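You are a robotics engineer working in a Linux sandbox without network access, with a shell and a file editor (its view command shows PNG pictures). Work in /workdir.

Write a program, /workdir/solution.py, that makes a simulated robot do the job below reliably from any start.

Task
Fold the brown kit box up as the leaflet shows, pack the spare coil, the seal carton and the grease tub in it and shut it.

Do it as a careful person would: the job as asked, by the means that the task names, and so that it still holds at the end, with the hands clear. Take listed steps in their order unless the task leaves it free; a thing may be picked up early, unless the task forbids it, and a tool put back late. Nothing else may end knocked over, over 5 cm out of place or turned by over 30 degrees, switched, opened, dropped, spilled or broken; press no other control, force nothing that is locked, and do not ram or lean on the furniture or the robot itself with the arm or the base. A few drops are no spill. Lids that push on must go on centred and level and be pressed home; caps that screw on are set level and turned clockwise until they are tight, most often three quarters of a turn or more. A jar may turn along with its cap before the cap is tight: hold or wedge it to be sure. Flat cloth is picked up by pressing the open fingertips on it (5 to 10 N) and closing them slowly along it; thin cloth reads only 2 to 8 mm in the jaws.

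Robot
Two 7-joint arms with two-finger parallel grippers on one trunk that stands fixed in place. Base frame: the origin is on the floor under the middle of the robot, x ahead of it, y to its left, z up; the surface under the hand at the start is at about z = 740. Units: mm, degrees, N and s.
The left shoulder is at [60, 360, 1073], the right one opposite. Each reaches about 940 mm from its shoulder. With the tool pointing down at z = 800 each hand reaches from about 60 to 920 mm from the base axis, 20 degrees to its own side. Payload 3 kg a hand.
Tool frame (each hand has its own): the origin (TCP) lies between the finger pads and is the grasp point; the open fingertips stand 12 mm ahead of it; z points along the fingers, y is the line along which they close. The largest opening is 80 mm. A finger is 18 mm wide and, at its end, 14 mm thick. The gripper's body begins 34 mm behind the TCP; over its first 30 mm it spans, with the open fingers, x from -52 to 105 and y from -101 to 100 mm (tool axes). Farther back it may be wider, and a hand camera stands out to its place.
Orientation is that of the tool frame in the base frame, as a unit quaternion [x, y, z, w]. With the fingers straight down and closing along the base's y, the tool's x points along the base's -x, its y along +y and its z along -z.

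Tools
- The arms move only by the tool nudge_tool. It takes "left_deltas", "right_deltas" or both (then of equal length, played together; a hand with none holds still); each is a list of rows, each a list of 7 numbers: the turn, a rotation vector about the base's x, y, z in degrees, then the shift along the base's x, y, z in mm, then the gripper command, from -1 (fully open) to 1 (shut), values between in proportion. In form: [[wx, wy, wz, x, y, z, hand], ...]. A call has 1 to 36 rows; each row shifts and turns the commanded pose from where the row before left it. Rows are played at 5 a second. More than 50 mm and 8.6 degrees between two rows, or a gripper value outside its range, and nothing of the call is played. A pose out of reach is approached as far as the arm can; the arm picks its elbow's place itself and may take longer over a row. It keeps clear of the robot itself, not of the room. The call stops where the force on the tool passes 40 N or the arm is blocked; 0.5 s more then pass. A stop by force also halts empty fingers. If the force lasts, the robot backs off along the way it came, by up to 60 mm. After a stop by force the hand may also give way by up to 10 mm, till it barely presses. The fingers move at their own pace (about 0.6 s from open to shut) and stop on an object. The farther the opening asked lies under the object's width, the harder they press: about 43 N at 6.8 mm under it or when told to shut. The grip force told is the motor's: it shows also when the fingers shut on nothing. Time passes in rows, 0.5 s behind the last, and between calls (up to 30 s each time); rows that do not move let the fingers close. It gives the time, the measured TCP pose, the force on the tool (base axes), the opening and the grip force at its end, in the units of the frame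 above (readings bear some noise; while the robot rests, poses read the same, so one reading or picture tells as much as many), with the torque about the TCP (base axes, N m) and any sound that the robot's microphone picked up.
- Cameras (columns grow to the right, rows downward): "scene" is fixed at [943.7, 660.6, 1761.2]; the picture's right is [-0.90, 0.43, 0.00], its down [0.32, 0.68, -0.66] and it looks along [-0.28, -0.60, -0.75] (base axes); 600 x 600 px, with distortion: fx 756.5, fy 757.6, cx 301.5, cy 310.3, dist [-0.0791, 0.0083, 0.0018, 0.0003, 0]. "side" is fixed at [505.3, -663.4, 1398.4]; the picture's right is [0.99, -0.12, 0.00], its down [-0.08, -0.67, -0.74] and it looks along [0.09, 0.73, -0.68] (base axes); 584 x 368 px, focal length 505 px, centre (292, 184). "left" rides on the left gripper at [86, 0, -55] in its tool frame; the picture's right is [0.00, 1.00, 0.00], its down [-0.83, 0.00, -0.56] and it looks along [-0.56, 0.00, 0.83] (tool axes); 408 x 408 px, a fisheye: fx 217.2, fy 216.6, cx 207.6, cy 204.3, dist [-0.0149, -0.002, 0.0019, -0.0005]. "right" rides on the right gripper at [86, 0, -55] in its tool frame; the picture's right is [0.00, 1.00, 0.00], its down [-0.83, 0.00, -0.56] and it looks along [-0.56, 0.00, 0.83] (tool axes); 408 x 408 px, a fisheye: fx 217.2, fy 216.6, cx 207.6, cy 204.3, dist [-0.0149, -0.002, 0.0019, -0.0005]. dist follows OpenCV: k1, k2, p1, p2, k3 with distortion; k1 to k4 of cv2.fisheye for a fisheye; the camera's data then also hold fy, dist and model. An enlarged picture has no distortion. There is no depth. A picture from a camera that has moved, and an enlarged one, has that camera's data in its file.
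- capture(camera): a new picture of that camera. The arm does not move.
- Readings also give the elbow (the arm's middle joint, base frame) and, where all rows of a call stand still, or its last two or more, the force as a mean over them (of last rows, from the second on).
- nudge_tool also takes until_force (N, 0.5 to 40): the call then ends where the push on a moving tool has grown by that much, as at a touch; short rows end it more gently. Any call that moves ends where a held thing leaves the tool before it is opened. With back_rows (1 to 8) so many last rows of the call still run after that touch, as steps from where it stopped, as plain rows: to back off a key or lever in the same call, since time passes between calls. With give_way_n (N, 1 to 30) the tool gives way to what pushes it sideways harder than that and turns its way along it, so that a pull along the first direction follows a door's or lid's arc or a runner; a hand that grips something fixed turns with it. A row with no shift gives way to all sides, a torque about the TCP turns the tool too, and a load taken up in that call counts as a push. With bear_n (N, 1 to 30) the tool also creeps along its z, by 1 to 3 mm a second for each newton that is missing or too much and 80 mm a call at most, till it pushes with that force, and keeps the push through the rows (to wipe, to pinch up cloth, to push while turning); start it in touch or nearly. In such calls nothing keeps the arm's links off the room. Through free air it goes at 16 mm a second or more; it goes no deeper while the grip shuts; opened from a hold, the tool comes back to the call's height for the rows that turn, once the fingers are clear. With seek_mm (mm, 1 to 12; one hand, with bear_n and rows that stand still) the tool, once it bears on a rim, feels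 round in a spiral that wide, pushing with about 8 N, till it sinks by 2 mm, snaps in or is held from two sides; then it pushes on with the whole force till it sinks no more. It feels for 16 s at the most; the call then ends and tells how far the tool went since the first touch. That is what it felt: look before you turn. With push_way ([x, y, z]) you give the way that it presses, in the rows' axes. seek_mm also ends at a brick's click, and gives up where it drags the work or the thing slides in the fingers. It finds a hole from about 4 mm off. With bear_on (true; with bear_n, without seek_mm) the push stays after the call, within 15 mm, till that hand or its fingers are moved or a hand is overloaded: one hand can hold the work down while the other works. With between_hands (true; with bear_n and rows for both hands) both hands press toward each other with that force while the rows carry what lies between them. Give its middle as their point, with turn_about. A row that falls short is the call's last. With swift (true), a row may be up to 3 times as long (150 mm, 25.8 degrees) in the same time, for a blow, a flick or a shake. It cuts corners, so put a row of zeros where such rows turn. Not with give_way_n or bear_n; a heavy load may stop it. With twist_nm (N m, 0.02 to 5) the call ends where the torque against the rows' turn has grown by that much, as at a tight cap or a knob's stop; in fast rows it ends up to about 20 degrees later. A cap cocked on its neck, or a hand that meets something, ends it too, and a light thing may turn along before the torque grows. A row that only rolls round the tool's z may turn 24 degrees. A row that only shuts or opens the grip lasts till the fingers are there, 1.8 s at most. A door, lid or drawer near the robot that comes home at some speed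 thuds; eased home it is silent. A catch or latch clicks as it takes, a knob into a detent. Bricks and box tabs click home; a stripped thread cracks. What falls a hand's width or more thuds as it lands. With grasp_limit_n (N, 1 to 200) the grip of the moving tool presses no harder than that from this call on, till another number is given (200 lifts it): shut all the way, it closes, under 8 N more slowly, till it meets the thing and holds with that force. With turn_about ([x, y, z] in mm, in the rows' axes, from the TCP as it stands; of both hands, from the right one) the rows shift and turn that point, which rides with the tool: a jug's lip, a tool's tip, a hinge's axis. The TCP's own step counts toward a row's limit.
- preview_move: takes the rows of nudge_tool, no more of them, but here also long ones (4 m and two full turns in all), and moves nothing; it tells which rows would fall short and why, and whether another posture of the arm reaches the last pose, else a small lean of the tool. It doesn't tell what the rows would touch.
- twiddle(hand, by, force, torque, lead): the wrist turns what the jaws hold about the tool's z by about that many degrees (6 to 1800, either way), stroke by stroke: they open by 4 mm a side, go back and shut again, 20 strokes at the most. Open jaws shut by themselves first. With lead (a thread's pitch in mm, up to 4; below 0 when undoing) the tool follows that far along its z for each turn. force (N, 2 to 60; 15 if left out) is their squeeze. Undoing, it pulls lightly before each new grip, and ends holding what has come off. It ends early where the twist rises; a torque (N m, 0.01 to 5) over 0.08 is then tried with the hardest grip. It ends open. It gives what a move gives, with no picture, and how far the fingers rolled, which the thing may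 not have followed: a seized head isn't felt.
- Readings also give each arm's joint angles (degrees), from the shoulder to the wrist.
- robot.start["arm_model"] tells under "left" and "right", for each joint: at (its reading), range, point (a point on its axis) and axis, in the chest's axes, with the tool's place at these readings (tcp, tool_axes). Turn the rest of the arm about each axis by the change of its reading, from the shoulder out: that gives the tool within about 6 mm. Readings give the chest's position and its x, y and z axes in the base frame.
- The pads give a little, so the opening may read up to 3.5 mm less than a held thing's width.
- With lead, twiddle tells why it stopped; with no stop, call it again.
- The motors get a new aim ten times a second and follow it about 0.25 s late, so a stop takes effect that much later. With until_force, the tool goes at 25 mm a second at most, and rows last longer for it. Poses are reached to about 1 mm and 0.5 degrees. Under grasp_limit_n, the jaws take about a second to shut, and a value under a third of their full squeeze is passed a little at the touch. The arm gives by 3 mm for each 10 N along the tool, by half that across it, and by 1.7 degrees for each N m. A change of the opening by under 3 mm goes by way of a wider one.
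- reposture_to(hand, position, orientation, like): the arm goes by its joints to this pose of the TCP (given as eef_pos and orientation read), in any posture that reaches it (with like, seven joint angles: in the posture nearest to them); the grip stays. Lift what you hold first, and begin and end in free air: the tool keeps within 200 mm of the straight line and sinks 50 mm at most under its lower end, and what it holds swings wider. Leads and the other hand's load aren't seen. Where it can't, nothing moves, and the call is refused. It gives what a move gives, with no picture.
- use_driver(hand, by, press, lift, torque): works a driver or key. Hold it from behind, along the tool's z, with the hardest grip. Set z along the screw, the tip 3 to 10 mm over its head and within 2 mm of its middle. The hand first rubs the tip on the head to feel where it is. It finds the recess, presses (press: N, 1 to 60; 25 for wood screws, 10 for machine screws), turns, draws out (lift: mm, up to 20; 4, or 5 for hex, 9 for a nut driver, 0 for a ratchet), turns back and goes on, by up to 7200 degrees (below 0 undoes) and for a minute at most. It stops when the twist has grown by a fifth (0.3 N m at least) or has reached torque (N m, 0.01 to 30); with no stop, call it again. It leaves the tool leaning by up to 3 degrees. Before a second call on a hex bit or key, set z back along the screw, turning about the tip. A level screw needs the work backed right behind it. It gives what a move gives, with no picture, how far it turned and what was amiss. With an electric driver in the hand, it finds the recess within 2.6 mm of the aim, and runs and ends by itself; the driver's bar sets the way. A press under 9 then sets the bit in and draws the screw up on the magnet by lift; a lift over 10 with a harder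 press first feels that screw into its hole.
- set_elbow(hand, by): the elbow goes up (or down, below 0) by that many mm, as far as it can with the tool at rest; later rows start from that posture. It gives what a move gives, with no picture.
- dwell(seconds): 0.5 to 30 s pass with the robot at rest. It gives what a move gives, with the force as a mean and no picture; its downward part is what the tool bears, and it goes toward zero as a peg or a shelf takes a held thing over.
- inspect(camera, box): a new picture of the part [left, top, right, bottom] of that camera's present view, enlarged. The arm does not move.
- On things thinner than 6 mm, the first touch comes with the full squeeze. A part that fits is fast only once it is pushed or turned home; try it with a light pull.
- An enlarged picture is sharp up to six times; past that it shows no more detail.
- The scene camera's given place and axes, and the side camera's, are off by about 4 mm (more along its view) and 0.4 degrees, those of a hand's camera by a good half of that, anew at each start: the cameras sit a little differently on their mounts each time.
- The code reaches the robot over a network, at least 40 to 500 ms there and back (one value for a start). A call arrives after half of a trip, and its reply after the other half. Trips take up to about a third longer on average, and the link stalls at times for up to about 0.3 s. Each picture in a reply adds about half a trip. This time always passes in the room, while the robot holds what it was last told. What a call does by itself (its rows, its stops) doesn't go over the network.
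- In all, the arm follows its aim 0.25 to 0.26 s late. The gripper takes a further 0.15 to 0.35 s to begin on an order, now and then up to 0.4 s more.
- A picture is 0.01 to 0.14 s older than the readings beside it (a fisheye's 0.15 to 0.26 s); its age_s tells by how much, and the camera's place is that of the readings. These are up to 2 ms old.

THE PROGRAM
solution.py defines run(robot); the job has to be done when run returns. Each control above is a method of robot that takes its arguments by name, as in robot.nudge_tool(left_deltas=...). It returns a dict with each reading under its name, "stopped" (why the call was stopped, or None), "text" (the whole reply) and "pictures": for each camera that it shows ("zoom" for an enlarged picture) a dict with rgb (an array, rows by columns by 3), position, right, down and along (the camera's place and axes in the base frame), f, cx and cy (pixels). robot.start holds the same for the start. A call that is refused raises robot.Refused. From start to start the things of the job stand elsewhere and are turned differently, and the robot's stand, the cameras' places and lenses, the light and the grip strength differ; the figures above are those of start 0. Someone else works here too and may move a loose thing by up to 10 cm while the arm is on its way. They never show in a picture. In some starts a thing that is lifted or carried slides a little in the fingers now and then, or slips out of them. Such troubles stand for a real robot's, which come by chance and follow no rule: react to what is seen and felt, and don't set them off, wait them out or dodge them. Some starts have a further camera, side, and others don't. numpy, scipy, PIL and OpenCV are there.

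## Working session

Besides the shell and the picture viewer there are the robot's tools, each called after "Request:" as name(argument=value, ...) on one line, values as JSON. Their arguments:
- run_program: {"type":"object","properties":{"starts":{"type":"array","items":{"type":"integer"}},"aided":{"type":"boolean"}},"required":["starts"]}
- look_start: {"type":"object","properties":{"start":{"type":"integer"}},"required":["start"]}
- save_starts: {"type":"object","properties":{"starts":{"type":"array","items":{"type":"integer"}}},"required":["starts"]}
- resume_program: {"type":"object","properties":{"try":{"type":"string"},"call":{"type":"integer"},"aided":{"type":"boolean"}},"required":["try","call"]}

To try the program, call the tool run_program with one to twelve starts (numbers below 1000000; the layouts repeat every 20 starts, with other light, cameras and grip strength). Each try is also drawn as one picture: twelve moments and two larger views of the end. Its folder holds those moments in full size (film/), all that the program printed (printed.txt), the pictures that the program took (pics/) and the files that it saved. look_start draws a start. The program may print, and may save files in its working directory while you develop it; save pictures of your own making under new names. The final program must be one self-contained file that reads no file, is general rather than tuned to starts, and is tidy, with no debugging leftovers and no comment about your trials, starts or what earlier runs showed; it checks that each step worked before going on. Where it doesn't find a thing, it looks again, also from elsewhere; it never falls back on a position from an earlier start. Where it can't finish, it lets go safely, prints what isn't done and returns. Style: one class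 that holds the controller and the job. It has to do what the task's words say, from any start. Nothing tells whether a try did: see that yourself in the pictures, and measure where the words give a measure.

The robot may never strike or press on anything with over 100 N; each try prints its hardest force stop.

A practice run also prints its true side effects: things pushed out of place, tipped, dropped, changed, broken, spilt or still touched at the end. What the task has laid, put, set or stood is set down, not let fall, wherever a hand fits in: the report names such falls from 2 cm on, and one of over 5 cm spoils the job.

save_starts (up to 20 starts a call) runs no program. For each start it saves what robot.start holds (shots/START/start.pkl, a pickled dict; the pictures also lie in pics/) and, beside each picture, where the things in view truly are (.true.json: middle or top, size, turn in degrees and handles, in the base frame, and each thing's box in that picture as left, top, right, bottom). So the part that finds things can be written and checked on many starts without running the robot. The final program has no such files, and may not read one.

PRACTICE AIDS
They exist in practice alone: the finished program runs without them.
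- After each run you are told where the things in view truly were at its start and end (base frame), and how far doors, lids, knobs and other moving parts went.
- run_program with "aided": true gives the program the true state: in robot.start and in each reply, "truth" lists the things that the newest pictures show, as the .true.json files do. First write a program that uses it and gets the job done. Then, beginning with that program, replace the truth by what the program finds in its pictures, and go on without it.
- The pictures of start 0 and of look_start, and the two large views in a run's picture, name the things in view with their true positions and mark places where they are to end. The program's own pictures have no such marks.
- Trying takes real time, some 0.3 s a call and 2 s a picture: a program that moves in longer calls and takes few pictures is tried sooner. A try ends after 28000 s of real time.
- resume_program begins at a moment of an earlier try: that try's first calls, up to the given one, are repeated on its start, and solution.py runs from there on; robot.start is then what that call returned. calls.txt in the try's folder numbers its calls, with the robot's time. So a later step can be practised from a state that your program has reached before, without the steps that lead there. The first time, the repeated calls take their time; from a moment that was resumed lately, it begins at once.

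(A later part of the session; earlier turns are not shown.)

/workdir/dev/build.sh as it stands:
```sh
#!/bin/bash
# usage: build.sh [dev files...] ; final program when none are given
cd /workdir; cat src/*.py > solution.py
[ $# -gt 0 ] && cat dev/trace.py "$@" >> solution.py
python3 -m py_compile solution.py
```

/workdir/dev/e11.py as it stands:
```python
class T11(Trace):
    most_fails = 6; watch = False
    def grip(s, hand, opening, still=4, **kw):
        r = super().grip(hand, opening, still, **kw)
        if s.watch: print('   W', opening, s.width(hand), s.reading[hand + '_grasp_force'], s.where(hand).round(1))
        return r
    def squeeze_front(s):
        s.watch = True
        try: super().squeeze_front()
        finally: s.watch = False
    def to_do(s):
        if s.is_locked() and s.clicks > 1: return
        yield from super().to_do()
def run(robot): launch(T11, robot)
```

```bash
cd /workdir && sed -n 960,1455p solution.py
```

```text
        self.travel({'left': shut(-172, 10)}, 130)
        self.go('left', [shut(-140, 10), shut(-112, 18), shut(-95, 29), shut(-72, 34)], step=3, still=10)
        self.go('left', [shut(-125, 40), astride(-165, 32)], step=8, swing=3, still=3)
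        self.go('left', [astride(-100, 30), astride(-71, 37)], step=3)
        self.go('left', [astride(-71, 23 + .4 * lean, lean) for lean in range(30, 9, -5)], step=3, still=2)

    def squeeze_front(self):
        """Squeezes the rolled wall shut, and afresh if the jaws stop short."""
        for _ in range(3):
            self.go('left', pose((-64, 42, 10), posture(90), 34), step=1, still=2)
            self.grip('left', 20)
            self.grip('left', 0, 15, grasp_limit_n=200)
            if self.width('left') < 10.5:
                break
        self.pinch('left', 6, 10.5)

    def lock_front(self):
        """Rolls the front wall over the ears, squeezes it shut and presses its tabs into the floor."""
        roll = self.reroll_front if sum(self.fold[panel] for panel in FRONT) > 55 else self.roll_front
        self.clicks = 0
        self.square_sides()
        self.hold_down('right', (160, -20), posture(0, 15, 0), 78)
        self.look('left')
        for panel in (*FRONT, 'left front ear', 'right front ear'):
            self.expect(panel, 90)
        roll()
        self.go('left', pose((-64, 42, 18), posture(90), 34), step=2, still=2)
        try:
            self.rise('right')
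            self.squeeze_front()
        except InterruptedError:
            self.grip('left', 80)       # else the wall springs open against the fingers and hangs on them
            raise
        self.park('right')
        self.press_front()

    def press_front(self):
        """Pushes the rolled wall down, first in the left hand and then at its other end, till both tabs click."""
        if self.where('left')[2] > 100:
            self.seize_front_wall()
        self.grip('left', 0, 3, grasp_limit_n=20)
        for _ in range(9):
            missing = 36 - self.force('left')[2]
            if missing < 3 or self.clicks > 1:
                break
            self.go('left', self.shifted('left', -min(2.5, .25 * missing) * Z), step=.5, still=2)
        self.go('left', self.shifted('left', 2 * Z), step=.5, still=2, grasp_limit_n=9)
        rotation = posture(-90, 12, -90)
        self.travel({'right': standing(np.array([-65, -120, 70]), rotation)})
        self.go('right', standing(np.array([-65, -58, 54]), rotation), step=8)
        self.creep('right', -Z, 30, 20, .3)
        self.go('right', [self.shifted('right', shift) for shift in (4 * Z, 16 * Z, 24 * Z - 60 * V)], step=10)
        self.park('right')
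        self.go('left', self.shifted('left', 7 * Z), step=1, still=1)       # off the floor, before the fingers open
        self.grip('left', 80)

    def wall_grip(self, opening, tilt, height=13):
        """The left hand astride the front wall of a tray that is reared by `tilt`."""
        return reared(pose((-66, 42, height), posture(90), opening), tilt)

    def seize_front_wall(self):
        tilt = self.fold['floor']
        self.park('right')
        self.travel({'left': self.wall_grip(44, tilt, 80)}, 190)
        self.go('left', self.wall_grip(44, tilt), step=8, still=1)
        self.pinch('left', 6, 11.5)
        self.unsure |= {'floor', 'back wall'}
        return tilt

    def slide_tray(self, stage, tilt):
        """Takes the tray that the left hand holds to a workplace, and sets it straight."""
        self.set_frame(self.workplace(stage), 0)
        self.go('left', self.wall_grip(0, tilt), step=6, swing=2, still=2)

    def fold_back_wall(self):
        """Tips the tray upright over the back wall. It then rests half reared, with the lid flat."""
        first = self.seize_front_wall()
        self.slide_tray('rearing', first)
        self.fold.update({'floor': 38, 'back wall': 0})
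        self.go('left', [self.wall_grip(0, tilt) for tilt in np.linspace(first, 86, 25)[1:]], still=2)
        self.wait(6)
        self.go('left', [self.wall_grip(0, tilt) for tilt in range(84, 43, -4)], still=2)
        self.slide_tray('reared', 43)
        self.grip('left', 40)
        self.go('left', self.wall_grip(40, 43, 75), step=10)
        self.rise('left', 210)

    def fold_wing(self, hand):
        side = SIDE[hand]
        self.crease(hand, hand + ' wing', (198, 77.5 * side), 90 * side, 34.5, WING,
                    posture(0), posture(90 * side, 10, 90 * side),
                    lambda: self.hold_down(OTHER[hand], (200, -54 * side), posture(-90 * side, 18, -90 * side), 40))

    def fold_flap(self):
        self.crease('right', 'flap', (240.5, -50), 0, 34, FLAP, posture(-90, 12, -90), posture(-90, 12, -90),
                    lambda: self.hold_down('left', (190, 45), posture(90, 18, 90), 30, 28), 17)

    def lower_tray(self):
        """Sets the tray back on its floor, wholly on the table."""
        tilt = self.seize_front_wall()
        self.slide_tray('packing', tilt)
        self.fold.update({'floor': 0, 'back wall': self.fold['back wall'] + tilt})
        self.go('left', [self.wall_grip(0, at) for at in np.linspace(tilt, 0, 14)[1:]], still=2)
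        self.grip('left', 34)

    def surroundings(self, thing):
        """Points of the box, of the other things and of what may stand beyond the line, from a thing's foot."""
        foot = np.r_[self.things[thing], TABLE_Z]
        others = [np.r_[self.things[other], TABLE_Z + 27] + 28 * level(way)
                  for other in SIZE.keys() - {thing} for way in range(0, 360, 30)]
        beyond = [(foot[0] + x, self.limits['left'] + 50, TABLE_Z + 60) for x in range(-120, 121, 10)]
        return np.r_[folded(self.shape())[:, 0], others, beyond] - foot

    def roomiest_grip(self, thing, yaw):
        """The gap around the best grip, and its camera direction, span, opening and tip height."""
        length, breadth, _ = SIZE[thing]
        lengthwise, crosswise = (yaw + 90, length), (yaw, breadth)
        if thing in self.fallen:
            heights, grips = [self.fallen[thing] - 25], [lengthwise] + [crosswise] * int(self.is_packed(thing))
        elif thing == TUB:
            heights, grips = (8, 17), [(camera, breadth) for camera in (180, 90, 135, 225)]
        else:
            heights, grips = (8, 17), [lengthwise, crosswise] if thing == CARTON else [crosswise, lengthwise]
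        points = self.surroundings(thing)

        def gap(grip):
            across, along, height = abs(points @ turn(Z, grip[0])).T
            fingers = along[(height > grip[3]) & (across < 13)] - grip[2] / 2 - 14
            body = np.maximum(along - 101, across - 52)[height > grip[3] + 44]
            return min([3, *fingers, *body])

        best = max([(180 + wrap(camera, 180), span, min(80, span + spare), tips)
                    for tips in heights for camera, span in grips for spare in (28, 14)], key=gap)
        return gap(best), *best

    def clearer_spot(self, thing):
        """A spot close to a thing that is farther from its neighbours; in the box, one toward its own place."""
        start = self.things[thing]
        if self.is_packed(thing):
            return start + self.axes[:2, :2] @ np.clip(self.free_place(thing) - self.in_box(thing), -40, 40)
        points = self.surroundings(thing)
        points = points[points[:, 2] > 8, :2]
        away = -np.linalg.norm(points, axis=1) ** -4 @ points
        return np.clip(start + 50 * away / np.linalg.norm(away),
                       np.add((self.limits['near'], self.limits['right']), 30), (np.inf, self.limits['left'] - 15))

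    def draw_clear(self, hand, thing):
        """Presses on a thing that stands too close to a wall or to other things, and draws it away."""
        start, end = self.things[thing], self.clearer_spot(thing)
        way = np.degrees(np.arctan2(*(end - start)[::-1]))
        rotation, force = posture(180 + wrap(way, 180), 12, way), 5
        if self.is_packed(thing):
            rotation, force = posture(180), 2       # pressed harder, it would take the box along
        self.travel({hand: self.local(standing(np.r_[start, TABLE_Z + 75], rotation))}, 150)
        self.touch_down(hand)
        self.creep(hand, -Z, force, 8, .3)
        self.go(hand, self.shifted(hand, np.r_[end - start, 0] @ self.axes), step=4, still=2)
        self.rise(hand, 130)
        self.things[thing] = end

    def pick_up(self, hand, thing):
        """Grips a thing and lifts it a little; tells its span there, and how high it is held."""
        self.park(OTHER[hand])
        middle, yaw = self.locate(hand, thing)
        gap, camera, span, opening, tips = self.roomiest_grip(thing, yaw)
        if gap < 1.5:
            self.draw_clear(hand, thing)
            middle, yaw = self.locate(hand, thing)
            gap, camera, span, opening, tips = self.roomiest_grip(thing, yaw)
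        if gap < -5:
            raise InterruptedError('there is no room for the fingers beside the ' + thing)

        def over(height, opening):
            return self.local(pose((*middle, TABLE_Z + height), posture(camera), opening))

        def confirms(found):
            return found and np.linalg.norm(found[0] - middle) < 14

        if thing not in self.fallen and confirms(self.sight(hand, thing, over(62, 80))):
            self.go(hand, over(40, opening), step=8, still=2)
        elif confirms(self.locate(hand, thing)):
            self.travel({hand: over(75, opening)}, 75)
        else:
            raise InterruptedError('the ' + thing + ' has moved')
        self.upsets[thing] += 1
        if not self.go(hand, over(tips, opening), step=5, until_force=8):
            raise InterruptedError('a finger lands on the ' + thing)
        self.pinch(hand, 20, span + 10, 20)
        self.carrier = hand
        self.rise(hand, 48 + tips)
        return span, tips

    def carry(self, hand, thing, route, height=0):
        for goal in route:
            self.travel({hand: goal}, max(height, goal[0][2]), still=2)
            self.things[thing] = self.measured(hand)[0][:2]
            if self.width(hand) < 20:
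                self.carrier = None
                raise InterruptedError('the ' + thing + ' has slipped out')

    def set_down(self, hand, thing, route, tips):
        """Stands a thing at the end of a route, or back where it was if it meets something there."""
        home = self.shifted(hand)
        self.carry(hand, thing, route)
        if self.touch_down(hand) > tips + 12:
            self.carry(hand, thing, [*route[-2::-1], home], route[-1][0][2] + 8)
            self.touch_down(hand)
        self.let_go(hand)
        self.rise(hand, 110)
        self.upsets[thing] -= 1

    def hand_for(self, thing):
        return 'left' if self.things[thing][1] > self.workplace('folding')[1] else 'right'

    def turn_left(self):
        """How far the blank has still to turn. If it lies the wrong way round, its lid goes by the right."""
        return wrap(-self.yaw - 40) + 40

    def room(self, spots):
        """How far these spots are from where the blank will sweep and the hands will work."""
        place = self.workplace('folding')
        start, end = self.origin[:2], place
        sweep = ([(start + k * (end - start), self.yaw) for k in np.linspace(0, 1, 12)]
                 + [(end, self.yaw + k * self.turn_left()) for k in np.linspace(0, 1, 30)])
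        gaps = [abs(spots[:, 1] - place[1]) - 150]
        for middle, yaw in sweep:
            u, v = turn(Z, -yaw)[:2, :2] @ (spots - middle).T
            gaps.append(np.min([np.hypot(np.maximum(abs(u - mid) - length, 0), np.maximum(abs(v) - width, 0))
                                for mid, length, width in ((56, 219, 80), (50, 172, 125))], axis=0))
        return np.min(gaps, axis=0)

    def in_the_way(self, thing):
        return self.room(self.things[thing][None])[0] < (38 if self.fold['left side'] > 60 else 45)

    def move_aside(self, thing):
        hand, limits = self.hand_for(thing), self.limits
        spots = np.mgrid[limits['near'] + 40:limits['near'] + 400:10,
                         limits['right'] + 35:limits['left'] - 35:5].reshape(2, -1).T
        cost = np.linalg.norm(spots - self.things[thing], axis=1) + 20 * np.maximum(62 - self.room(spots), 0)
        for other in SIZE.keys() - {thing}:
            cost += 20 * np.maximum(110 - np.linalg.norm(spots - self.things[other], axis=1), 0)
        cost += 20 * np.maximum(SIDE[hand] * (self.workplace('folding')[1] - spots[:, 1]), 0)
        cost += 20 * np.maximum(abs(spots[:, 0] - 500) - 200, 0)
        spot = spots[cost.argmin()]
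        _, tips = self.pick_up(hand, thing)
        self.set_down(hand, thing, [self.local(pose((*spot, TABLE_Z + 36 + tips), posture(-90 * SIDE[hand])))], tips)

    def is_near_wall(self, thing, yaw):
        """Whether a thing in the box lies where the lid's wings or its flap are to go."""
        u, v = self.in_box(thing)
        along, across = abs(turn(Z, (yaw - self.yaw) * (thing != TUB))[:2, :2]) @ SIZE[thing][:2] / 2
        return abs(v) + across > 69 or u - along < -52

    def set_right(self, thing):
        """Feels how tall a thing stands that was upset, and sees to it that it will not bar the lid."""
        hand = self.hand_for(thing)
        self.park(OTHER[hand])
        middle, yaw = self.locate(hand, thing)
        self.travel({hand: self.local(pose((*middle, TABLE_Z + 75), posture(180)))}, 75)
        height = self.touch_down(hand)
        self.rise(hand, 110)
        if height < 20:
            raise InterruptedError('the ' + thing + ' has moved')
        if height > (34 if self.is_packed(thing) else 38):
            self.lay_flat(hand, thing, height)
        elif self.is_packed(thing) and self.is_near_wall(thing, yaw):
            self.draw_clear(hand, thing)
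        else:
            self.upsets[thing] = 0

    def lay_flat(self, hand, thing, height):
        """Picks up a thing that stands on its side or end, and tips it back beside the box."""
        self.fallen[thing] = height
        try:
            _, tips = self.pick_up(hand, thing)
        finally:
            self.fallen.clear()
        side, others = SIDE[hand], np.array([self.in_box(other) for other in SIZE.keys() - {thing}])
        u = max(range(60, -71, -10), key=lambda u: np.linalg.norm(others - (u, 215 * side), axis=1).min())
        self.set_down(hand, thing, [pose((u, 165 * side, 52 + tips), posture(-90 * side, lean, 90 * side))
                                    for lean in (0, 45)], tips)

    def in_box(self, thing):
        return (self.axes.T @ (np.r_[self.things[thing], 0] - self.origin))[:2]

    def is_packed(self, thing):
        return self.is_locked() and (abs(self.in_box(thing)) < (58, 72)).all()

    def free_place(self, thing):
        """The spot nearest to a thing's place where it and the fingers clear the walls and the other things."""
        spots = np.mgrid[-44:48:2, -50:52:2].reshape(2, -1).T
        needs = np.add(FOOTPRINT[thing], (0, 17))
        gaps = [np.min((62, 80) - abs(spots - (2, 0)) - needs, axis=1)]
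        gaps += [np.max(abs(spots - self.in_box(other)) - needs - FOOTPRINT[other], axis=1)
                 for other in SIZE if other != thing and self.is_packed(other)]
        return spots[np.argmin(np.linalg.norm(spots - PLACE[thing], axis=1) - 10 * np.min(gaps, axis=0).clip(max=4))]

    def pack(self, thing):
        """Carries a thing low and wide of the lid to the side of the box, and only just over the wall into it."""
        hand = self.hand_for(thing)
        u, v = self.free_place(thing)
        span, tips = self.pick_up(hand, thing)
        wide = self.shifted(hand, max(0, 195 - SIDE[hand] * self.where(hand)[1]) * SIDE[hand] * V)
        route = [(u, wide[0][1], 36), (u, 135 * SIDE[hand], 36), (u, v, 52)]
        if thing == CARTON and span < SIZE[thing][0]:       # held crosswise, it is set down to be gripped afresh
            del route[1:]
        self.set_down(hand, thing, [wide] + [pose(point + tips * Z, posture(180)) for point in route], tips)

    def swing_lid(self):
        """The right hand swings the lid over till the flap is near the front wall; the left steadies the tray."""
        slant, creased = posture(180, 35, 180), self.fold['lid'] > 20
        start = self.lid_angle() - 3

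        def on_lid(angle):
            if creased:     # pushed near its crease, it takes the back wall along
                wall, reach = np.interp(angle, (start, 150), (self.fold['back wall'], 90)), 35
                lean = np.interp(angle, (80, 120), (32, 45))
            else:
                wall, reach = min(angle - self.fold['lid'], 90), np.interp(angle, (75, 120, 155), (108, 90, 38))
                lean = np.interp(angle, (35, 60, 80, 130), (7, 15, 15, 40))
            rotation, normal = posture(0, lean), steep(angle - 90)
            root = 69 * U + HALF * (Z + normal) + 43.5 * steep(wall)
            point = reach * steep(angle) if angle >= 75 or creased else 129 * steep(angle) + 14 * rotation[:, 2]
            return pose(root + point, rotation, 50, foremost(rotation, -normal, 0))

        def astride(height, opening):
            return pose((-28, 81.5, 25) + height * steep(125), slant, opening)

        def ahead(u, z):
            return pose((u, 0, z), slant, 50, foremost(slant, U, 0))

        position, rotation, opening = on_lid(start)
        behind = position + 16 * U, rotation, opening
        if creased:     # the hand's body has to pass the lid's top edge
            behind = pose((170 + 129 * cos(min(start, 90)), 0, 75), posture(0), opening)
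        self.travel({'left': astride(50, 30), 'right': behind}, max(165, self.box_height() + 35))
        if not self.go('left', astride(0, 30), step=4, until_force=6):      # a finger meets what is packed
            self.go('left', self.shifted('left', (2 + .3 * self.force('left')[2]) * Z), still=1)
        self.pinch('left', 1, 5)
        self.unsure |= {'back wall', 'lid', 'flap'}
        self.go('right', [on_lid(angle) for angle in np.linspace(start, 120, 30)], step=8, still=2)
        self.grip('left', 22)
        self.go('left', [astride(45, 22), ahead(-100, 75), ahead(-90, 40)], step=12)
        self.go('left', ahead(-71, 38), step=2)
        self.go('right', [on_lid(angle) for angle in range(123, 158, 2)], step=4, still=2)
        self.go('left', [ahead(-100, 42), ahead(-100, 112)], step=8)

    def shut_lid(self):
        """The left hand, a finger on the flap and one on the lid, tucks the flap in; the right backs the wall."""
        slant, backing = posture(90, 22, 180), posture(0, 40)

        def behind(u, z):
            return pose((u, 0, z), backing, 50, foremost(backing, -U, 0))

        def on_flap(lid, flap, gap=0):
            point = (69 * U + 44.9 * Z + 128 * steep(lid) + 16 * steep(lid + flap)
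                     + (HALF + gap) * steep(lid + flap - 90))
            return pose(point, slant, 30, (0, -15 - 13 * (lid + flap < 202), 12))

        flap, self.pressed = min(self.fold['flap'], FLAP + 10), False
        self.swing_lid()
        self.travel({'left': on_flap(155, flap, 14)}, 135)
        self.go('left', on_flap(155, flap, -1), step=2, still=1)
        self.go('right', [self.shifted('right', 14 * steep(65)), behind(88, 70), behind(80, 38)], step=8)
        self.go('right', behind(70.4, 38), step=2, still=1)
        self.go('left', [on_flap(156, at) for at in np.linspace(flap, 85, 6)], step=1.2)
        for lid, flap in ((158, 105), (161, 112), (165, 112), (168, 106)):
            self.go('left', on_flap(lid, flap), step=1.2, still=1)
        self.go('right', [behind(85, 40), behind(110, 120)], step=8)
        self.go('left', self.shifted('left', (-21, 0, -5)), step=1.5, still=1)
        self.grip('left', 44)
        self.press_lid()

    def press_lid(self):
        """Presses a lid whose flap is tucked in all the way down, and gives it time to show that it stays."""
        def on_lid(angle):
            return pose(69 * U + 46.3 * Z + 112 * steep(angle), posture(90, 22, 180), 44, (0, 22, 12))

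        if self.where('left')[2] > 100:
            self.travel({'left': on_lid(158)}, 135)
        self.unsure |= {'back wall', 'lid'}
        for angle in (172, 175, 177, 179, 181):
            self.go('left', on_lid(angle), step=1, still=2)
            if self.force('left')[2] > 15:
                break
        self.wait(3)
        self.fold.update({'back wall': 88, 'lid': 92, 'flap': 88})
        self.go('left', self.shifted('left', 45 * steep(112)), step=2)
        self.wait(5)
        self.pressed = True

    def box_height(self):
        return folded(self.shape())[:, 0, 2].max() - TABLE_Z

    def lid_angle(self):
        """How far the lid has swung up from the table; it is shut at 180."""
        return self.fold['back wall'] + self.fold['lid']

    def is_flat(self):
        return max(self.fold.values()) < 12

    def is_locked(self):
        return self.fold['front wall'] > 80 and self.fold['wall top'] + self.fold['inner wall'] > 150

    def to_do(self):
        """The steps that the last look shows as not yet done, in their order: name, tries allowed, action."""
        fold = self.fold
        loose = [thing for thing in SIZE if not self.is_packed(thing)]
        lid_ready = min(fold['left wing'], fold['right wing']) > 80 and fold['flap'] > FLAP - 14
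        folding = len(loose) == len(SIZE) and not lid_ready
        for thing in filter(self.in_the_way, loose):
            if folding and self.tries[name := f'move the {thing} aside'] < 5:
                yield name, 5, partial(self.move_aside, thing)
        if not self.is_locked():
            if self.is_flat() and not any(self.mount[hand].any() for hand in HANDS):
                if not self.lies_at(self.workplace('folding')):
                    yield 'lay the blank straight', 14, self.drag_blank
                yield 'check the cameras', 3, self.calibrate
            if fold['right side'] > 70 and not self.lies_at(self.workplace('folding'), 2):
                if fold['front wall'] < 45 and self.tries[name := 'draw the blank back'] < 4:
                    yield name, 4, partial(self.draw_back, 'folding')
            for hand in HANDS[::-1]:
                if fold[hand + ' side'] < (88 if max(fold[f'{hand} {end} ear'] for end in ENDS) < 20 else 60):
                    yield f'fold the {hand} side', 8, partial(self.fold_side, hand)
            for hand in HANDS:
                for end in ENDS:
                    if fold[f'{hand} {end} ear'] < EAR_LEAST[end]:
                        yield f'fold the {hand} {end} ear', 6, partial(self.fold_ear, hand, end)
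            if self.front_height() < 18 and fold['front wall'] < 20:
                yield 'raise the front wall', 8, self.raise_front
            yield 'lock the front wall', 6, self.lock_front
        if self.clicks < 2 and self.tries[name := 'press the front wall home'] < 2:
            yield name, 2, self.press_front
        if folding:
            if fold['floor'] < 22:
                yield 'fold the back wall', 9, self.fold_back_wall
            for hand in HANDS:
                if fold[hand + ' wing'] < 86:
                    yield f'fold the {hand} wing', 8, partial(self.fold_wing, hand)
            yield 'fold the flap', 8, self.fold_flap
        if self.lid_angle() < 162:
            if fold['floor'] > 6 or len(loose) == len(SIZE) and not self.lies_at(self.workplace('packing'), 1.5):
                yield 'set the tray down', 6, self.lower_tray
            for thing in +self.upsets:
                if self.tries[name := f'set the {thing} right'] < 10:
                    yield name, 10, partial(self.set_right, thing)
            if not self.lies_at(self.workplace('packing'), 4) and self.tries[name := 'draw the tray back'] < 2:
                yield name, 2, partial(self.draw_back, 'packing')
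            for thing in loose:
                yield f'pack the {thing}', 8, partial(self.pack, thing)
            yield 'shut the lid', 5, self.shut_lid
        if self.lid_angle() < 174 or not self.pressed:
            yield 'press the lid home', 3, self.press_lid

    def attempt(self, action):
        """Does a step, frees the hands whether it went through or not, and looks at what has come of it."""
        try:
            action()
            for hand in self.by_load():
                self.release(hand, 110)
        except InterruptedError:
            self.recover()
        for _ in range(3):
            try:
                self.look()
                break
            except InterruptedError:
                self.recover()
        else:
            raise RuntimeError('the hands cannot get to where they see the box')
        for hand in HANDS:
            if self.elbow_aside(hand) > 35:
                self.reset_arm(hand)

    def run(self):
        name = 'find the box and its contents'
        try:
            self.survey()
            while step := next(self.to_do(), None):
                name, allowed, action = step
                if self.tries[name] == allowed:
                    raise RuntimeError(f'{allowed} tries have failed')
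                self.attempt(action)
                self.tries[name] += 1
        except (RuntimeError, InterruptedError, self.robot.Refused) as trouble:
            self.recover()
            print(f'The job is not done. Could not {name}, nor do what follows it: {trouble}.')
        else:
            print('The box is folded, packed and shut.')
            if self.clicks < 2:
                print('The tabs of its front wall were not both heard to click home.')


def run(robot):
    KitBoxJob(robot).run()
```

```bash
cd /workdir && dev/build.sh dev/e11.py && cat dev/trace.py | head -120
```

```text
# ======================= dev harness
import os, re, sys, pickle, traceback, contextlib
np.set_printoptions(precision=1, suppress=True, linewidth=200)
START = int(os.getcwd().split('start')[-1]) if 'start' in os.getcwd() else 0
TN = {'lid flap': 'flap', 'left lid wing': 'left wing', 'right lid wing': 'right wing'}
def short(k): return 'fl' if k == 'floor' else ''.join(w[0] for w in k.split())
class Trace(KitBoxJob):
    verbose = False; most_fails = 9
    def __init__(s, robot):
        s.T = {}; s.shown = {}; s.n = 0; s.fails = 0; s.seen = Counter()
        super().__init__(robot); s.eat(robot.start)
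    def eat(s, r):
        for t in r.get('truth', []) or []:
            k = t['name'].replace('brown kit box', '').strip(); s.T[TN.get(k, k)] = t
    def true_pose(s):
        b = s.T['']; yaw = s.yaw + wrap(b['yaw'] + 90 - s.yaw, 180)
        return np.array(b['centre']) + level(yaw) * 69 * (cos(b['tilt']) - 1), yaw, b['tilt']
    def true_folds(s):
        f = {k: t['now'] for k, t in s.T.items() if 'now' in t and k in PANELS}
        if '' in s.T:
            f['floor'] = s.T['']['tilt']
            if 'back wall' in f: f['back wall'] -= f['floor']
        return f
    def off(s):
        if '' not in s.T: return ''
        c, yaw, tilt = s.true_pose(); d = s.axes.T @ (c - s.origin); return f'd{d[0]:.0f},{d[1]:.0f},{wrap(yaw - s.yaw):.0f}'
    def say(s, tag, force=False):
        ch = {k: v for k, v in s.true_folds().items() if abs(v - s.shown.get(k, 0)) > 2.5}
        if not (ch or force): return
        s.shown.update(ch)
        F = ' '.join(h[0].upper() + ','.join(f'{x:.0f}' for x in s.force(h)) for h in HANDS if np.linalg.norm(s.force(h)) > 2.4)
        print(f"{s.reading['time_s']:.0f}", tag, '|', *[f'{short(k)}={v:.0f}' for k, v in sorted(ch.items())], '|', s.off(), F, *[l for l in s.reading['text'].splitlines() if 'heard' in l], flush=True)
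    def caller(s):
        f = sys._getframe(2)
        while f.f_code.co_name in ('go', 'grip', 'travel', 'move', 'rise', 'creep', 'pinch', 'park', 'wait', 'views_from', 'margin'): f = f.f_back
        return f'{f.f_code.co_name}:{f.f_lineno}'
    def swivel(s, h):
        m = s.robot.start['arm_model'][h]; R = np.eye(3); t = np.zeros(3); P = []; A = []
        for at, p, x, a in zip(m['at'], m['point'], m['axis'], s.reading[h + '_joint angles']):
            p = R @ p + t; x = R @ x; P.append(p); A.append(x); D = turn(x, a - at); R = D @ R; t = D @ (t - p) + p
        w = P[4] + A[4] * (A[4] @ (P[5] - P[4])); sh = P[0] + A[0] * (A[0] @ (P[1] - P[0])); d = (w - sh) / np.linalg.norm(w - sh)
        side = np.cross(Z, d); side /= np.linalg.norm(side); e = P[3] - sh
        return SIDE[h] * np.degrees(np.arctan2(e @ side, e @ np.cross(d, side)))
    def arms(s): return 'sw' + ','.join(f'{s.swivel(h):.0f}' for h in HANDS)
    def margin(s, goals):
        if len(goals) > 1 or max(s.where(h)[2] for h in HANDS) > 140: return
        h, = goals; d = s.measured(OTHER[h])[0] - s.measured(h)[0]; d[2] = 0
        if np.linalg.norm(d) > 330: return
        if np.linalg.norm(s.where(h) - s.probed) < 12: return
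        s.probed = s.where(h); d *= 4 / np.linalg.norm(d); out = []
        for w in (d, (0, -4 * SIDE[h], 0), (0, 0, 4)):
            t = s.robot.preview_move(**{h + '_deltas': [[0, 0, 0, *map(float, w), 0]] * 6})['text']
            m = re.search(r'row (\d+): [a-z ]*other arm', t); out.append(4 * int(m[1]) if m else 99)
        if min(out) < 99: print(f"{s.reading['time_s']:.0f} ~g", s.caller(), h, out, s.where(h).round(), s.arms(), flush=True)
    probed = 0
    def move(s, goals, **kw):
        try: ok = super().move(goals, **kw)
        except InterruptedError as e:
            s.eat(s.reading); s.say('!m ' + s.caller() + ' ' + str(e)[:170].replace('the force on the tool passed its limit', 'F') + ' '.join(l[60:170] for l in s.reading['text'].splitlines() if 'out of reach' in l) + ' '.join(str(s.where(h).round()) for h in goals) + s.arms(), True); raise
        s.eat(s.reading); s.say(s.caller(), 'heard' in s.reading['text'] or s.verbose); s.margin(goals); return ok
    def attempt(s, action):
        name = next(s.to_do())[0]; s.seen[name] += 1
        if s.seen[name] > 1 and 'straight' not in name:
            s.fails += 1
            if s.fails > s.most_fails: raise RuntimeError('too many')
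        s.say('## ' + name + (' AGAIN' if s.seen[name] > 1 else '') + f' @{s.origin[0]:.0f},{s.origin[1]:.0f},{s.yaw:.0f} ' + s.arms(), True)
        def act():
            try: action()
            except InterruptedError as e:
                if not str(e).startswith(('stopped', 'out of')): s.say('!! ' + str(e)[:60] + f" w={s.width('left')},{s.width('right')}", True)
                raise
        super().attempt(act)
    def picture(s, hand):
        r = s.robot.capture(camera=hand); s.eat(r); return s.prepared(hand, r['pictures'][hand])
    def keep(s, kind, views, **more):
        s.n += 1; keys = ('position', 'right', 'down', 'along', 'f', 'cx', 'cy', 'fy', 'dist', 'rgb', 'hand')
        pickle.dump(dict(kind=kind, pics=[{k: v[k] for k in keys} for v in views], T=dict(s.T), true=s.true_folds(), pose=s.true_pose() if '' in s.T else None, origin=s.origin, yaw=s.yaw, fold=dict(s.fold), unsure=set(s.unsure), things=dict(s.things), mount=dict(s.mount), colour=dict(s.table_colour), limits=s.limits, **more), open(f'v{s.n:03d}_{kind}.pkl', 'wb'))
    def fit_box(s, views):
        s.keep('box', views); uns = set(s.unsure); ok = super().fit_box(views); t = s.true_folds()
        s.share = s.refine(views, s.shape(), np.r_[.01, np.zeros(len(PANELS) + 2)])[0]
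        bad = [p for p in t if abs(t[p] - s.fold[p]) > 11 + 4 * (p == 'wall top') and (p in uns or len(views) > 1)]
        print(f"{s.reading['time_s']:.0f} {'?v' if bad or not ok else '  '} v{s.n} n{len(views)} {s.share:.2f}", s.off(), *[f"{short(p)}={s.fold[p]:.0f}" + (f'/{t[p]:.0f}' if p in t else '') for p in PANELS if p in uns or p in bad], flush=True)
        return ok
    def find_thing(s, view, thing, over=False):
        r = super().find_thing(view, thing, over)
        if sys._getframe(1).f_code.co_name == 'sight':
            s.keep('thing', [view], thing=thing); t = s.T.get(thing)
            print(f"{s.reading['time_s']:.0f}    v{s.n}", thing, over, r and (r[0], round(r[1])), t and (t['centre'], t['yaw'], t['tilt']), flush=True)
        return r
    def roomiest_grip(s, thing, yaw):
        r = super().roomiest_grip(thing, yaw)
        if r[0] < 3: print('!! gap', thing, np.round(r))
        return r
    def touch_down(s, hand):
        r = super().touch_down(hand); print('!! touch' if r > 21 else 'touch', round(r, 1), round(s.width(hand), 1)); return r
    def reset_arm(s, hand):
        a = s.elbow_aside(hand), s.swivel(hand); super().reset_arm(hand); print('reset', hand, np.round(a), round(s.swivel(hand)))
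    def calibrate(s): super().calibrate(); print('mounts', *s.mount.values(), s.limits)
    def zoom(s, name, pt=(0, 0, 40), r=150, cam='scene'):
        p = s.robot.start['pictures'][cam]
        d = s.origin + s.axes @ pt - p['position']; z = d @ p['along']; x = p['cx'] + p['f'] * (d @ p['right']) / z; y = p['cy'] + p['f'] * (d @ p['down']) / z; k = r * p['f'] / z
        h, w = p['rgb'].shape[:2]; r = s.robot.inspect(camera=cam, box=[int(max(0, x - k)), int(max(0, y - k)), int(min(w, x + k)), int(min(h, y + k))])
        s.eat(r); cv2.imwrite(name + '.png', list(r['pictures'].values())[0]['rgb'][:, :, ::-1])
def launch(cls, robot):
    with open('log.txt', 'w') as f, contextlib.redirect_stdout(f):
        try:
            j = cls(robot); j.run(); j.shown = {}; j.say('END', True)
        except Exception: print(traceback.format_exc())
```

Request:
run_program(starts=[536,425,1048,1060], aided=true)

```text
start 536: the program ran to its end; ended at 932 s after 695 calls; force stops 1, the hardest at 40 N; side effects: none; picture: runs/079_start536/film.png
truly, at the start (base frame, mm): brown kit box middle [399.0, -71.0, 741.0], turned -125.0 degrees; spare coil middle [670.0, 158.0, 754.0], turned -61.0 degrees; brown kit box inside top [400.0, -72.0, 743.0], turned -125.0 degrees; seal carton middle [581.0, 73.0, 753.0], turned 7.0 degrees; grease tub middle [550.0, -339.0, 754.0], turned 68.0 degrees; brown kit box right lid wing middle [492.0, -250.0, 741.0], turned to 0.0 degrees (shut 90.0, open 0.0); lifting eye middle [588.0, 307.0, 773.0], turned -90.0 degrees; brown kit box right back ear middle [414.0, -207.0, 741.0], turned to 0.0 degrees (shut 90.0, open 0.0); sprue bush middle [528.0, 307.0, 761.0], turned -90.0 degrees; brown kit box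 lid middle [543.0, -172.0, 741.0], turned to -0.0 degrees (shut 90.0, open 0.0); brown kit box back wall middle [473.0, -123.0, 741.0], turned to -0.0 degrees (shut 90.0, open 0.0); brown kit box right side middle [340.0, -156.0, 741.0], turned to 0.0 degrees (shut 90.0, open 0.0); return spring middle [588.0, 367.0, 769.0], turned -90.0 degrees; brown kit box lid flap middle [610.0, -218.0, 741.0], turned to 0.0 degrees (shut 90.0, open 0.0); guide pillar middle [528.0, 367.0, 761.0], turned -90.0 degrees; locating ring middle [438.0, 302.0, 745.0], turned 90.0 degrees
truly, at the end (base frame, mm): brown kit box middle [445.0, -12.0, 742.0], turned -88.0 degrees; spare coil middle [644.0, 216.0, 754.0], turned 0.0 degrees; brown kit box inside top [447.0, -12.0, 743.0], turned -88.0 degrees; seal carton middle [524.0, 208.0, 753.0], turned -179.0 degrees; grease tub middle [550.0, -339.0, 754.0], turned 68.0 degrees; brown kit box right side middle [448.0, -94.0, 763.0], turned to 90.1 degrees (shut 90.0, open 0.0); brown kit box left side middle [443.0, 69.0, 763.0], turned to 90.1 degrees (shut 90.0, open 0.0); brown kit box right back ear middle [514.0, -67.0, 763.0], turned to 87.3 degrees (shut 90.0, open 0.0); brown kit box left back ear middle [512.0, 47.0, 763.0], turned to 84.2 degrees (shut 90.0, open 0.0); brown kit box right front ear middle [381.0, -69.0, 763.0], turned to 89.5 degrees (shut 90.0, open 0.0); sprue bush middle [528.0, 307.0, 761.0], turned -90.0 degrees; brown kit box left front ear middle [378.0, 40.0, 763.0], turned to 89.5 degrees (shut 90.0, open 0.0); lifting eye middle [588.0, 307.0, 773.0], turned -90.0 degrees; locating ring middle [438.0, 302.0, 745.0], turned 90.0 degrees; brown kit box wall top middle [379.0, -14.0, 785.0],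 turned to 84.9 degrees (shut 90.0, open 0.0); brown kit box left lid wing middle [622.0, 86.0, 742.0], turned to 0.3 degrees (shut 90.0, open 0.0)
truly, parts that move: brown kit box right lid wing turns from 90 (shut) to 0 (open) degrees: 0 at the start, 0 to 0.3 on the way, 0.3 at the end; brown kit box right back ear turns from 90 (shut) to 0 (open) degrees: 0 at the start, -62.9 to 152.7 on the way, 87.3 at the end; brown kit box lid turns from 90 (shut) to 0 (open) degrees: -0 at the start, -0.1 to 1.2 on the way, 0.2 at the end; brown kit box back wall turns from 90 (shut) to 0 (open) degrees: -0 at the start, -2.1 to 2.1 on the way, -0.2 at the end; brown kit box right side turns from 90 (shut) to 0 (open) degrees: 0 at the start, 0 to 155.8 on the way, 90.1 at the end; brown kit box lid flap turns from 90 (shut) to 0 (open) degrees: 0 at the start, 0 to 0.1 on the way, 0.1 at the end; brown kit box left back ear turns from 90 (shut) to 0 (open) degrees: 0 at the start, -58.9 to 153.2 on the way, 84.2 at the end; brown kit box left side turns from 90 (shut) to 0 (open) degrees: 0 at the start, 0 to 154.6 on the way, 90.1 at the end

start 425: the program ran to its end; ended at 761 s after 684 calls; force stops 0; side effects: none; picture: runs/079_start425/film.png
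truly, at the start (base frame, mm): brown kit box middle [458.0, -85.0, 741.0], turned -102.0 degrees; spare coil middle [360.0, 112.0, 754.0], turned 30.0 degrees; brown kit box inside top [459.0, -86.0, 743.0], turned -102.0 degrees; seal carton middle [637.0, 60.0, 753.0], turned 18.0 degrees; grease tub middle [516.0, -310.0, 754.0], turned 111.0 degrees; lifting eye middle [588.0, 257.0, 773.0], turned -90.0 degrees; brown kit box left lid wing middle [652.0, -32.0, 741.0], turned to 0.0 degrees (shut 90.0, open 0.0); sprue bush middle [528.0, 257.0, 761.0], turned -90.0 degrees; brown kit box left back ear middle [567.0, -4.0, 741.0], turned to 0.0 degrees (shut 90.0, open 0.0); return spring middle [588.0, 317.0, 769.0], turned -90.0 degrees; brown kit box right lid wing middle [613.0, -214.0, 741.0], turned to 0.0 degrees (shut 90.0, open 0.0); brown kit box right back ear middle [524.0, -205.0, 741.0], turned to 0.0 degrees (shut 90.0, open 0.0); pin holder middle [558.0, 317.0, 754.0], turned -90.0 degrees; brown kit box left side middle [479.0, 16.0, 741.0], turned to 0.0 degrees (shut 90.0, open 0.0); guide pillar middle [528.0, 317.0, 761.0], turned -90.0 degrees; return spring middle [588.0, 377.0, 769.0], turned -90.0 degrees
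truly, at the end (base frame, mm): brown kit box middle [443.0, -61.0, 742.0], turned -90.0 degrees; spare coil middle [365.0, 144.0, 754.0], turned -179.0 degrees; brown kit box inside top [444.0, -61.0, 743.0], turned -90.0 degrees; seal carton middle [633.0, 148.0, 753.0], turned -180.0 degrees; grease tub middle [516.0, -310.0, 754.0], turned 111.0 degrees; brown kit box left side middle [442.0, 21.0, 763.0], turned to 90.1 degrees (shut 90.0, open 0.0); brown kit box left back ear middle [510.0, -4.0, 763.0], turned to 85.5 degrees (shut 90.0, open 0.0); sprue bush middle [528.0, 257.0, 761.0], turned -90.0 degrees; brown kit box left front ear middle [377.0, -7.0, 763.0], turned to 89.5 degrees (shut 90.0, open 0.0); lifting eye middle [588.0, 257.0, 773.0], turned -90.0 degrees; locating ring middle [438.0, 252.0, 745.0], turned 90.0 degrees; brown kit box wall top middle [377.0, -61.0, 785.0], turned to 84.4 degrees (shut 90.0, open 0.0); brown kit box left lid wing middle [621.0, 33.0, 742.0], turned to 0.3 degrees (shut 90.0, open 0.0); brown kit box inner wall middle [380.0, -61.0, 764.0], turned to 94.6 degrees (shut 90.0, open 0.0); brown kit box right side middle [443.0, -142.0, 763.0], turned to 90.0 degrees (shut 90.0, open 0.0); brown kit box back wall middle [533.0, -61.0, 742.0], turned to -0.1 degrees (shut 90.0, open 0.0)
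truly, parts that move: brown kit box left lid wing turns from 90 (shut) to 0 (open) degrees: 0 at the start, 0 to 0.4 on the way, 0.3 at the end; brown kit box left back ear turns from 90 (shut) to 0 (open) degrees: 0 at the start, -59 to 150.9 on the way, 85.5 at the end; brown kit box right lid wing turns from 90 (shut) to 0 (open) degrees: 0 at the start, 0 to 0.3 on the way, 0.3 at the end; brown kit box right back ear turns from 90 (shut) to 0 (open) degrees: 0 at the start, -58.5 to 152.6 on the way, 86.4 at the end; brown kit box left side turns from 90 (shut) to 0 (open) degrees: 0 at the start, 0 to 154.6 on the way, 90.1 at the end; brown kit box right side turns from 90 (shut) to 0 (open) degrees: 0 at the start, 0 to 154.5 on the way, 90 at the end; brown kit box back wall turns from 90 (shut) to 0 (open) degrees: -0 at the start, -2.7 to 1.7 on the way, -0.1 at the end; brown kit box right front ear turns from 90 (shut) to 0 (open) degrees: -0 at the start, -58.5 to 148.2 on the way, 89.5 at the end

start 1048: the program ran to its end; ended at 1035 s after 638 calls; force stops 0; side effects: none; picture: runs/079_start1048/film.png
truly, at the start (base frame, mm): brown kit box middle [548.0, 44.0, 741.0], turned -120.0 degrees; spare coil middle [686.0, 206.0, 754.0], turned 122.0 degrees; brown kit box inside top [550.0, 43.0, 743.0], turned -120.0 degrees; seal carton middle [546.0, 239.0, 753.0], turned 4.0 degrees; grease tub middle [505.0, -140.0, 754.0], turned -63.0 degrees; sprue bush middle [628.0, 357.0, 761.0], turned -90.0 degrees; locating ring middle [538.0, 352.0, 745.0], turned 90.0 degrees; brown kit box left front ear middle [519.0, 179.0, 741.0], turned to -0.0 degrees (shut 90.0, open 0.0); lifting eye middle [688.0, 357.0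, 773.0], turned -90.0 degrees; brown kit box right lid wing middle [657.0, -126.0, 741.0], turned to 0.0 degrees (shut 90.0, open 0.0); brown kit box right back ear middle [575.0, -91.0, 741.0], turned to 0.0 degrees (shut 90.0, open 0.0); core insert middle [538.0, 415.0, 751.0], turned -90.0 degrees; brown kit box left side middle [599.0, 133.0, 741.0], turned to 0.0 degrees (shut 90.0, open 0.0); spacer block middle [443.0, 407.0, 757.0], turned -90.0 degrees; guide pillar middle [628.0, 417.0, 761.0], turned -90.0 degrees; brown kit box wall top middle [448.0, 101.0, 741.0], turned to -0.0 degrees (shut 90.0, open 0.0)
truly, at the end (base frame, mm): brown kit box middle [512.0, 3.0, 742.0], turned -88.0 degrees; spare coil middle [686.0, 206.0, 754.0], turned 122.0 degrees; brown kit box inside top [513.0, 3.0, 743.0], turned -88.0 degrees; seal carton middle [555.0, 255.0, 753.0], turned -180.0 degrees; grease tub middle [484.0, -213.0, 754.0], turned 177.0 degrees; brown kit box right side middle [514.0, -78.0, 763.0], turned to 90.3 degrees (shut 90.0, open 0.0); brown kit box left side middle [509.0, 85.0, 763.0], turned to 90.0 degrees (shut 90.0, open 0.0); brown kit box right back ear middle [580.0, -51.0, 763.0], turned to 88.3 degrees (shut 90.0, open 0.0); brown kit box left back ear middle [577.0, 63.0, 763.0], turned to 85.7 degrees (shut 90.0, open 0.0); brown kit box right front ear middle [447.0, -53.0, 763.0], turned to 89.6 degrees (shut 90.0, open 0.0); brown kit box left front ear middle [444.0, 56.0, 763.0], turned to 89.5 degrees (shut 90.0, open 0.0); brown kit box wall top middle [445.0, 1.0, 785.0], turned to 82.8 degrees (shut 90.0, open 0.0); brown kit box left lid wing middle [687.0, 102.0, 742.0], turned to 0.3 degrees (shut 90.0, open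 0.0); brown kit box right lid wing middle [693.0, -84.0, 742.0], turned to 0.2 degrees (shut 90.0, open 0.0); brown kit box inner wall middle [449.0, 1.0, 764.0], turned to 96.2 degrees (shut 90.0, open 0.0); locating ring middle [538.0, 352.0, 745.0], turned 90.0 degrees
truly, parts that move: brown kit box left front ear turns from 90 (shut) to 0 (open) degrees: -0 at the start, -60.4 to 146.9 on the way, 89.5 at the end; brown kit box right lid wing turns from 90 (shut) to 0 (open) degrees: 0 at the start, 0 to 0.3 on the way, 0.2 at the end; brown kit box right back ear turns from 90 (shut) to 0 (open) degrees: 0 at the start, -60.1 to 152.8 on the way, 88.3 at the end; brown kit box left side turns from 90 (shut) to 0 (open) degrees: 0 at the start, 0 to 155 on the way, 90 at the end; brown kit box wall top turns from 90 (shut) to 0 (open) degrees: -0 at the start, -0.5 to 97.8 on the way, 82.8 at the end; brown kit box inner wall turns from 90 (shut) to 0 (open) degrees: 0 at the start, -0.8 to 109.1 on the way, 96.2 at the end; brown kit box front wall turns from 90 (shut) to 0 (open) degrees: -0 at the start, -0.1 to 90.6 on the way, 89.4 at the end; brown kit box right side turns from 90 (shut) to 0 (open) degrees: 0 at the start, 0 to 154.9 on the way, 90.3 at the end

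start 1060: the program ran to its end; ended at 636 s after 573 calls; force stops 0; side effects: none; picture: runs/079_start1060/film.png
truly, at the start (base frame, mm): brown kit box middle [551.0, -33.0, 741.0], turned -101.0 degrees; spare coil middle [527.0, 181.0, 754.0], turned 120.0 degrees; brown kit box inside top [553.0, -34.0, 743.0], turned -101.0 degrees; seal carton middle [693.0, 196.0, 753.0], turned 73.0 degrees; grease tub middle [635.0, -268.0, 754.0], turned 151.0 degrees; brown kit box right side middle [530.0, -134.0, 741.0], turned to 0.0 degrees (shut 90.0, open 0.0); brown kit box right back ear middle [619.0, -152.0, 741.0], turned to 0.0 degrees (shut 90.0, open 0.0); brown kit box right front ear middle [440.0, -116.0, 741.0], turned to -0.0 degrees (shut 90.0, open 0.0); brown kit box back wall middle [640.0, -51.0, 741.0], turned to -0.0 degrees (shut 90.0, open 0.0); brown kit box right lid wing middle [708.0, -160.0, 741.0], turned to 0.0 degrees (shut 90.0, open 0.0); brown kit box front wall middle [462.0, -15.0, 741.0], turned to -0.0 degrees (shut 90.0, open 0.0); brown kit box wall top middle [438.0, -10.0, 741.0], turned to -0.0 degrees (shut 90.0, open 0.0); brown kit box inner wall middle [414.0, -5.0, 741.0], turned to 0.0 degrees (shut 90.0, open 0.0); brown kit box lid middle [724.0, -68.0, 741.0], turned to 0.0 degrees (shut 90.0, open 0.0); sprue bush middle [628.0, 407.0, 761.0], turned -90.0 degrees; locating ring middle [538.0, 402.0, 745.0], turned 90.0 degrees
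truly, at the end (base frame, mm): brown kit box middle [513.0, 6.0, 742.0], turned -91.0 degrees; spare coil middle [527.0, 207.0, 754.0], turned -180.0 degrees; brown kit box inside top [515.0, 6.0, 743.0], turned -91.0 degrees; seal carton middle [693.0, 196.0, 753.0], turned 73.0 degrees; grease tub middle [635.0, -268.0, 754.0], turned 151.0 degrees; brown kit box left side middle [514.0, 88.0, 763.0], turned to 89.5 degrees (shut 90.0, open 0.0); brown kit box right side middle [512.0, -76.0, 763.0], turned to 90.0 degrees (shut 90.0, open 0.0); brown kit box left back ear middle [580.0, 63.0, 763.0], turned to 87.7 degrees (shut 90.0, open 0.0); brown kit box right back ear middle [581.0, -52.0, 763.0], turned to 84.5 degrees (shut 90.0, open 0.0); brown kit box left front ear middle [448.0, 61.0, 763.0], turned to 89.5 degrees (shut 90.0, open 0.0); brown kit box right front ear middle [447.0, -48.0, 763.0], turned to 89.5 degrees (shut 90.0, open 0.0); brown kit box wall top middle [447.0, 7.0, 785.0], turned to 86.2 degrees (shut 90.0, open 0.0); brown kit box right lid wing middle [691.0, -89.0, 742.0], turned to 0.3 degrees (shut 90.0, open 0.0); brown kit box left lid wing middle [693.0, 97.0, 742.0], turned to 0.3 degrees (shut 90.0, open 0.0); brown kit box inner wall middle [451.0, 7.0, 764.0], turned to 92.9 degrees (shut 90.0, open 0.0); brown kit box front wall middle [444.0, 7.0, 763.0], turned to 89.3 degrees (shut 90.0, open 0.0)
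truly, parts that move: brown kit box right side turns from 90 (shut) to 0 (open) degrees: 0 at the start, 0 to 155.8 on the way, 90 at the end; brown kit box right back ear turns from 90 (shut) to 0 (open) degrees: 0 at the start, -63 to 148.7 on the way, 84.5 at the end; brown kit box right front ear turns from 90 (shut) to 0 (open) degrees: -0 at the start, -63 to 145.4 on the way, 89.5 at the end; brown kit box back wall turns from 90 (shut) to 0 (open) degrees: -0 at the start, -2.9 to 2.3 on the way, -0.1 at the end; brown kit box right lid wing turns from 90 (shut) to 0 (open) degrees: 0 at the start, 0 to 0.3 on the way, 0.3 at the end; brown kit box front wall turns from 90 (shut) to 0 (open) degrees: -0 at the start, -0.1 to 90.7 on the way, 89.3 at the end; brown kit box wall top turns from 90 (shut) to 0 (open) degrees: -0 at the start, -0.1 to 97.9 on the way, 86.2 at the end; brown kit box inner wall turns from 90 (shut) to 0 (open) degrees: 0 at the start, -0.6 to 100.6 on the way, 92.9 at the end
```

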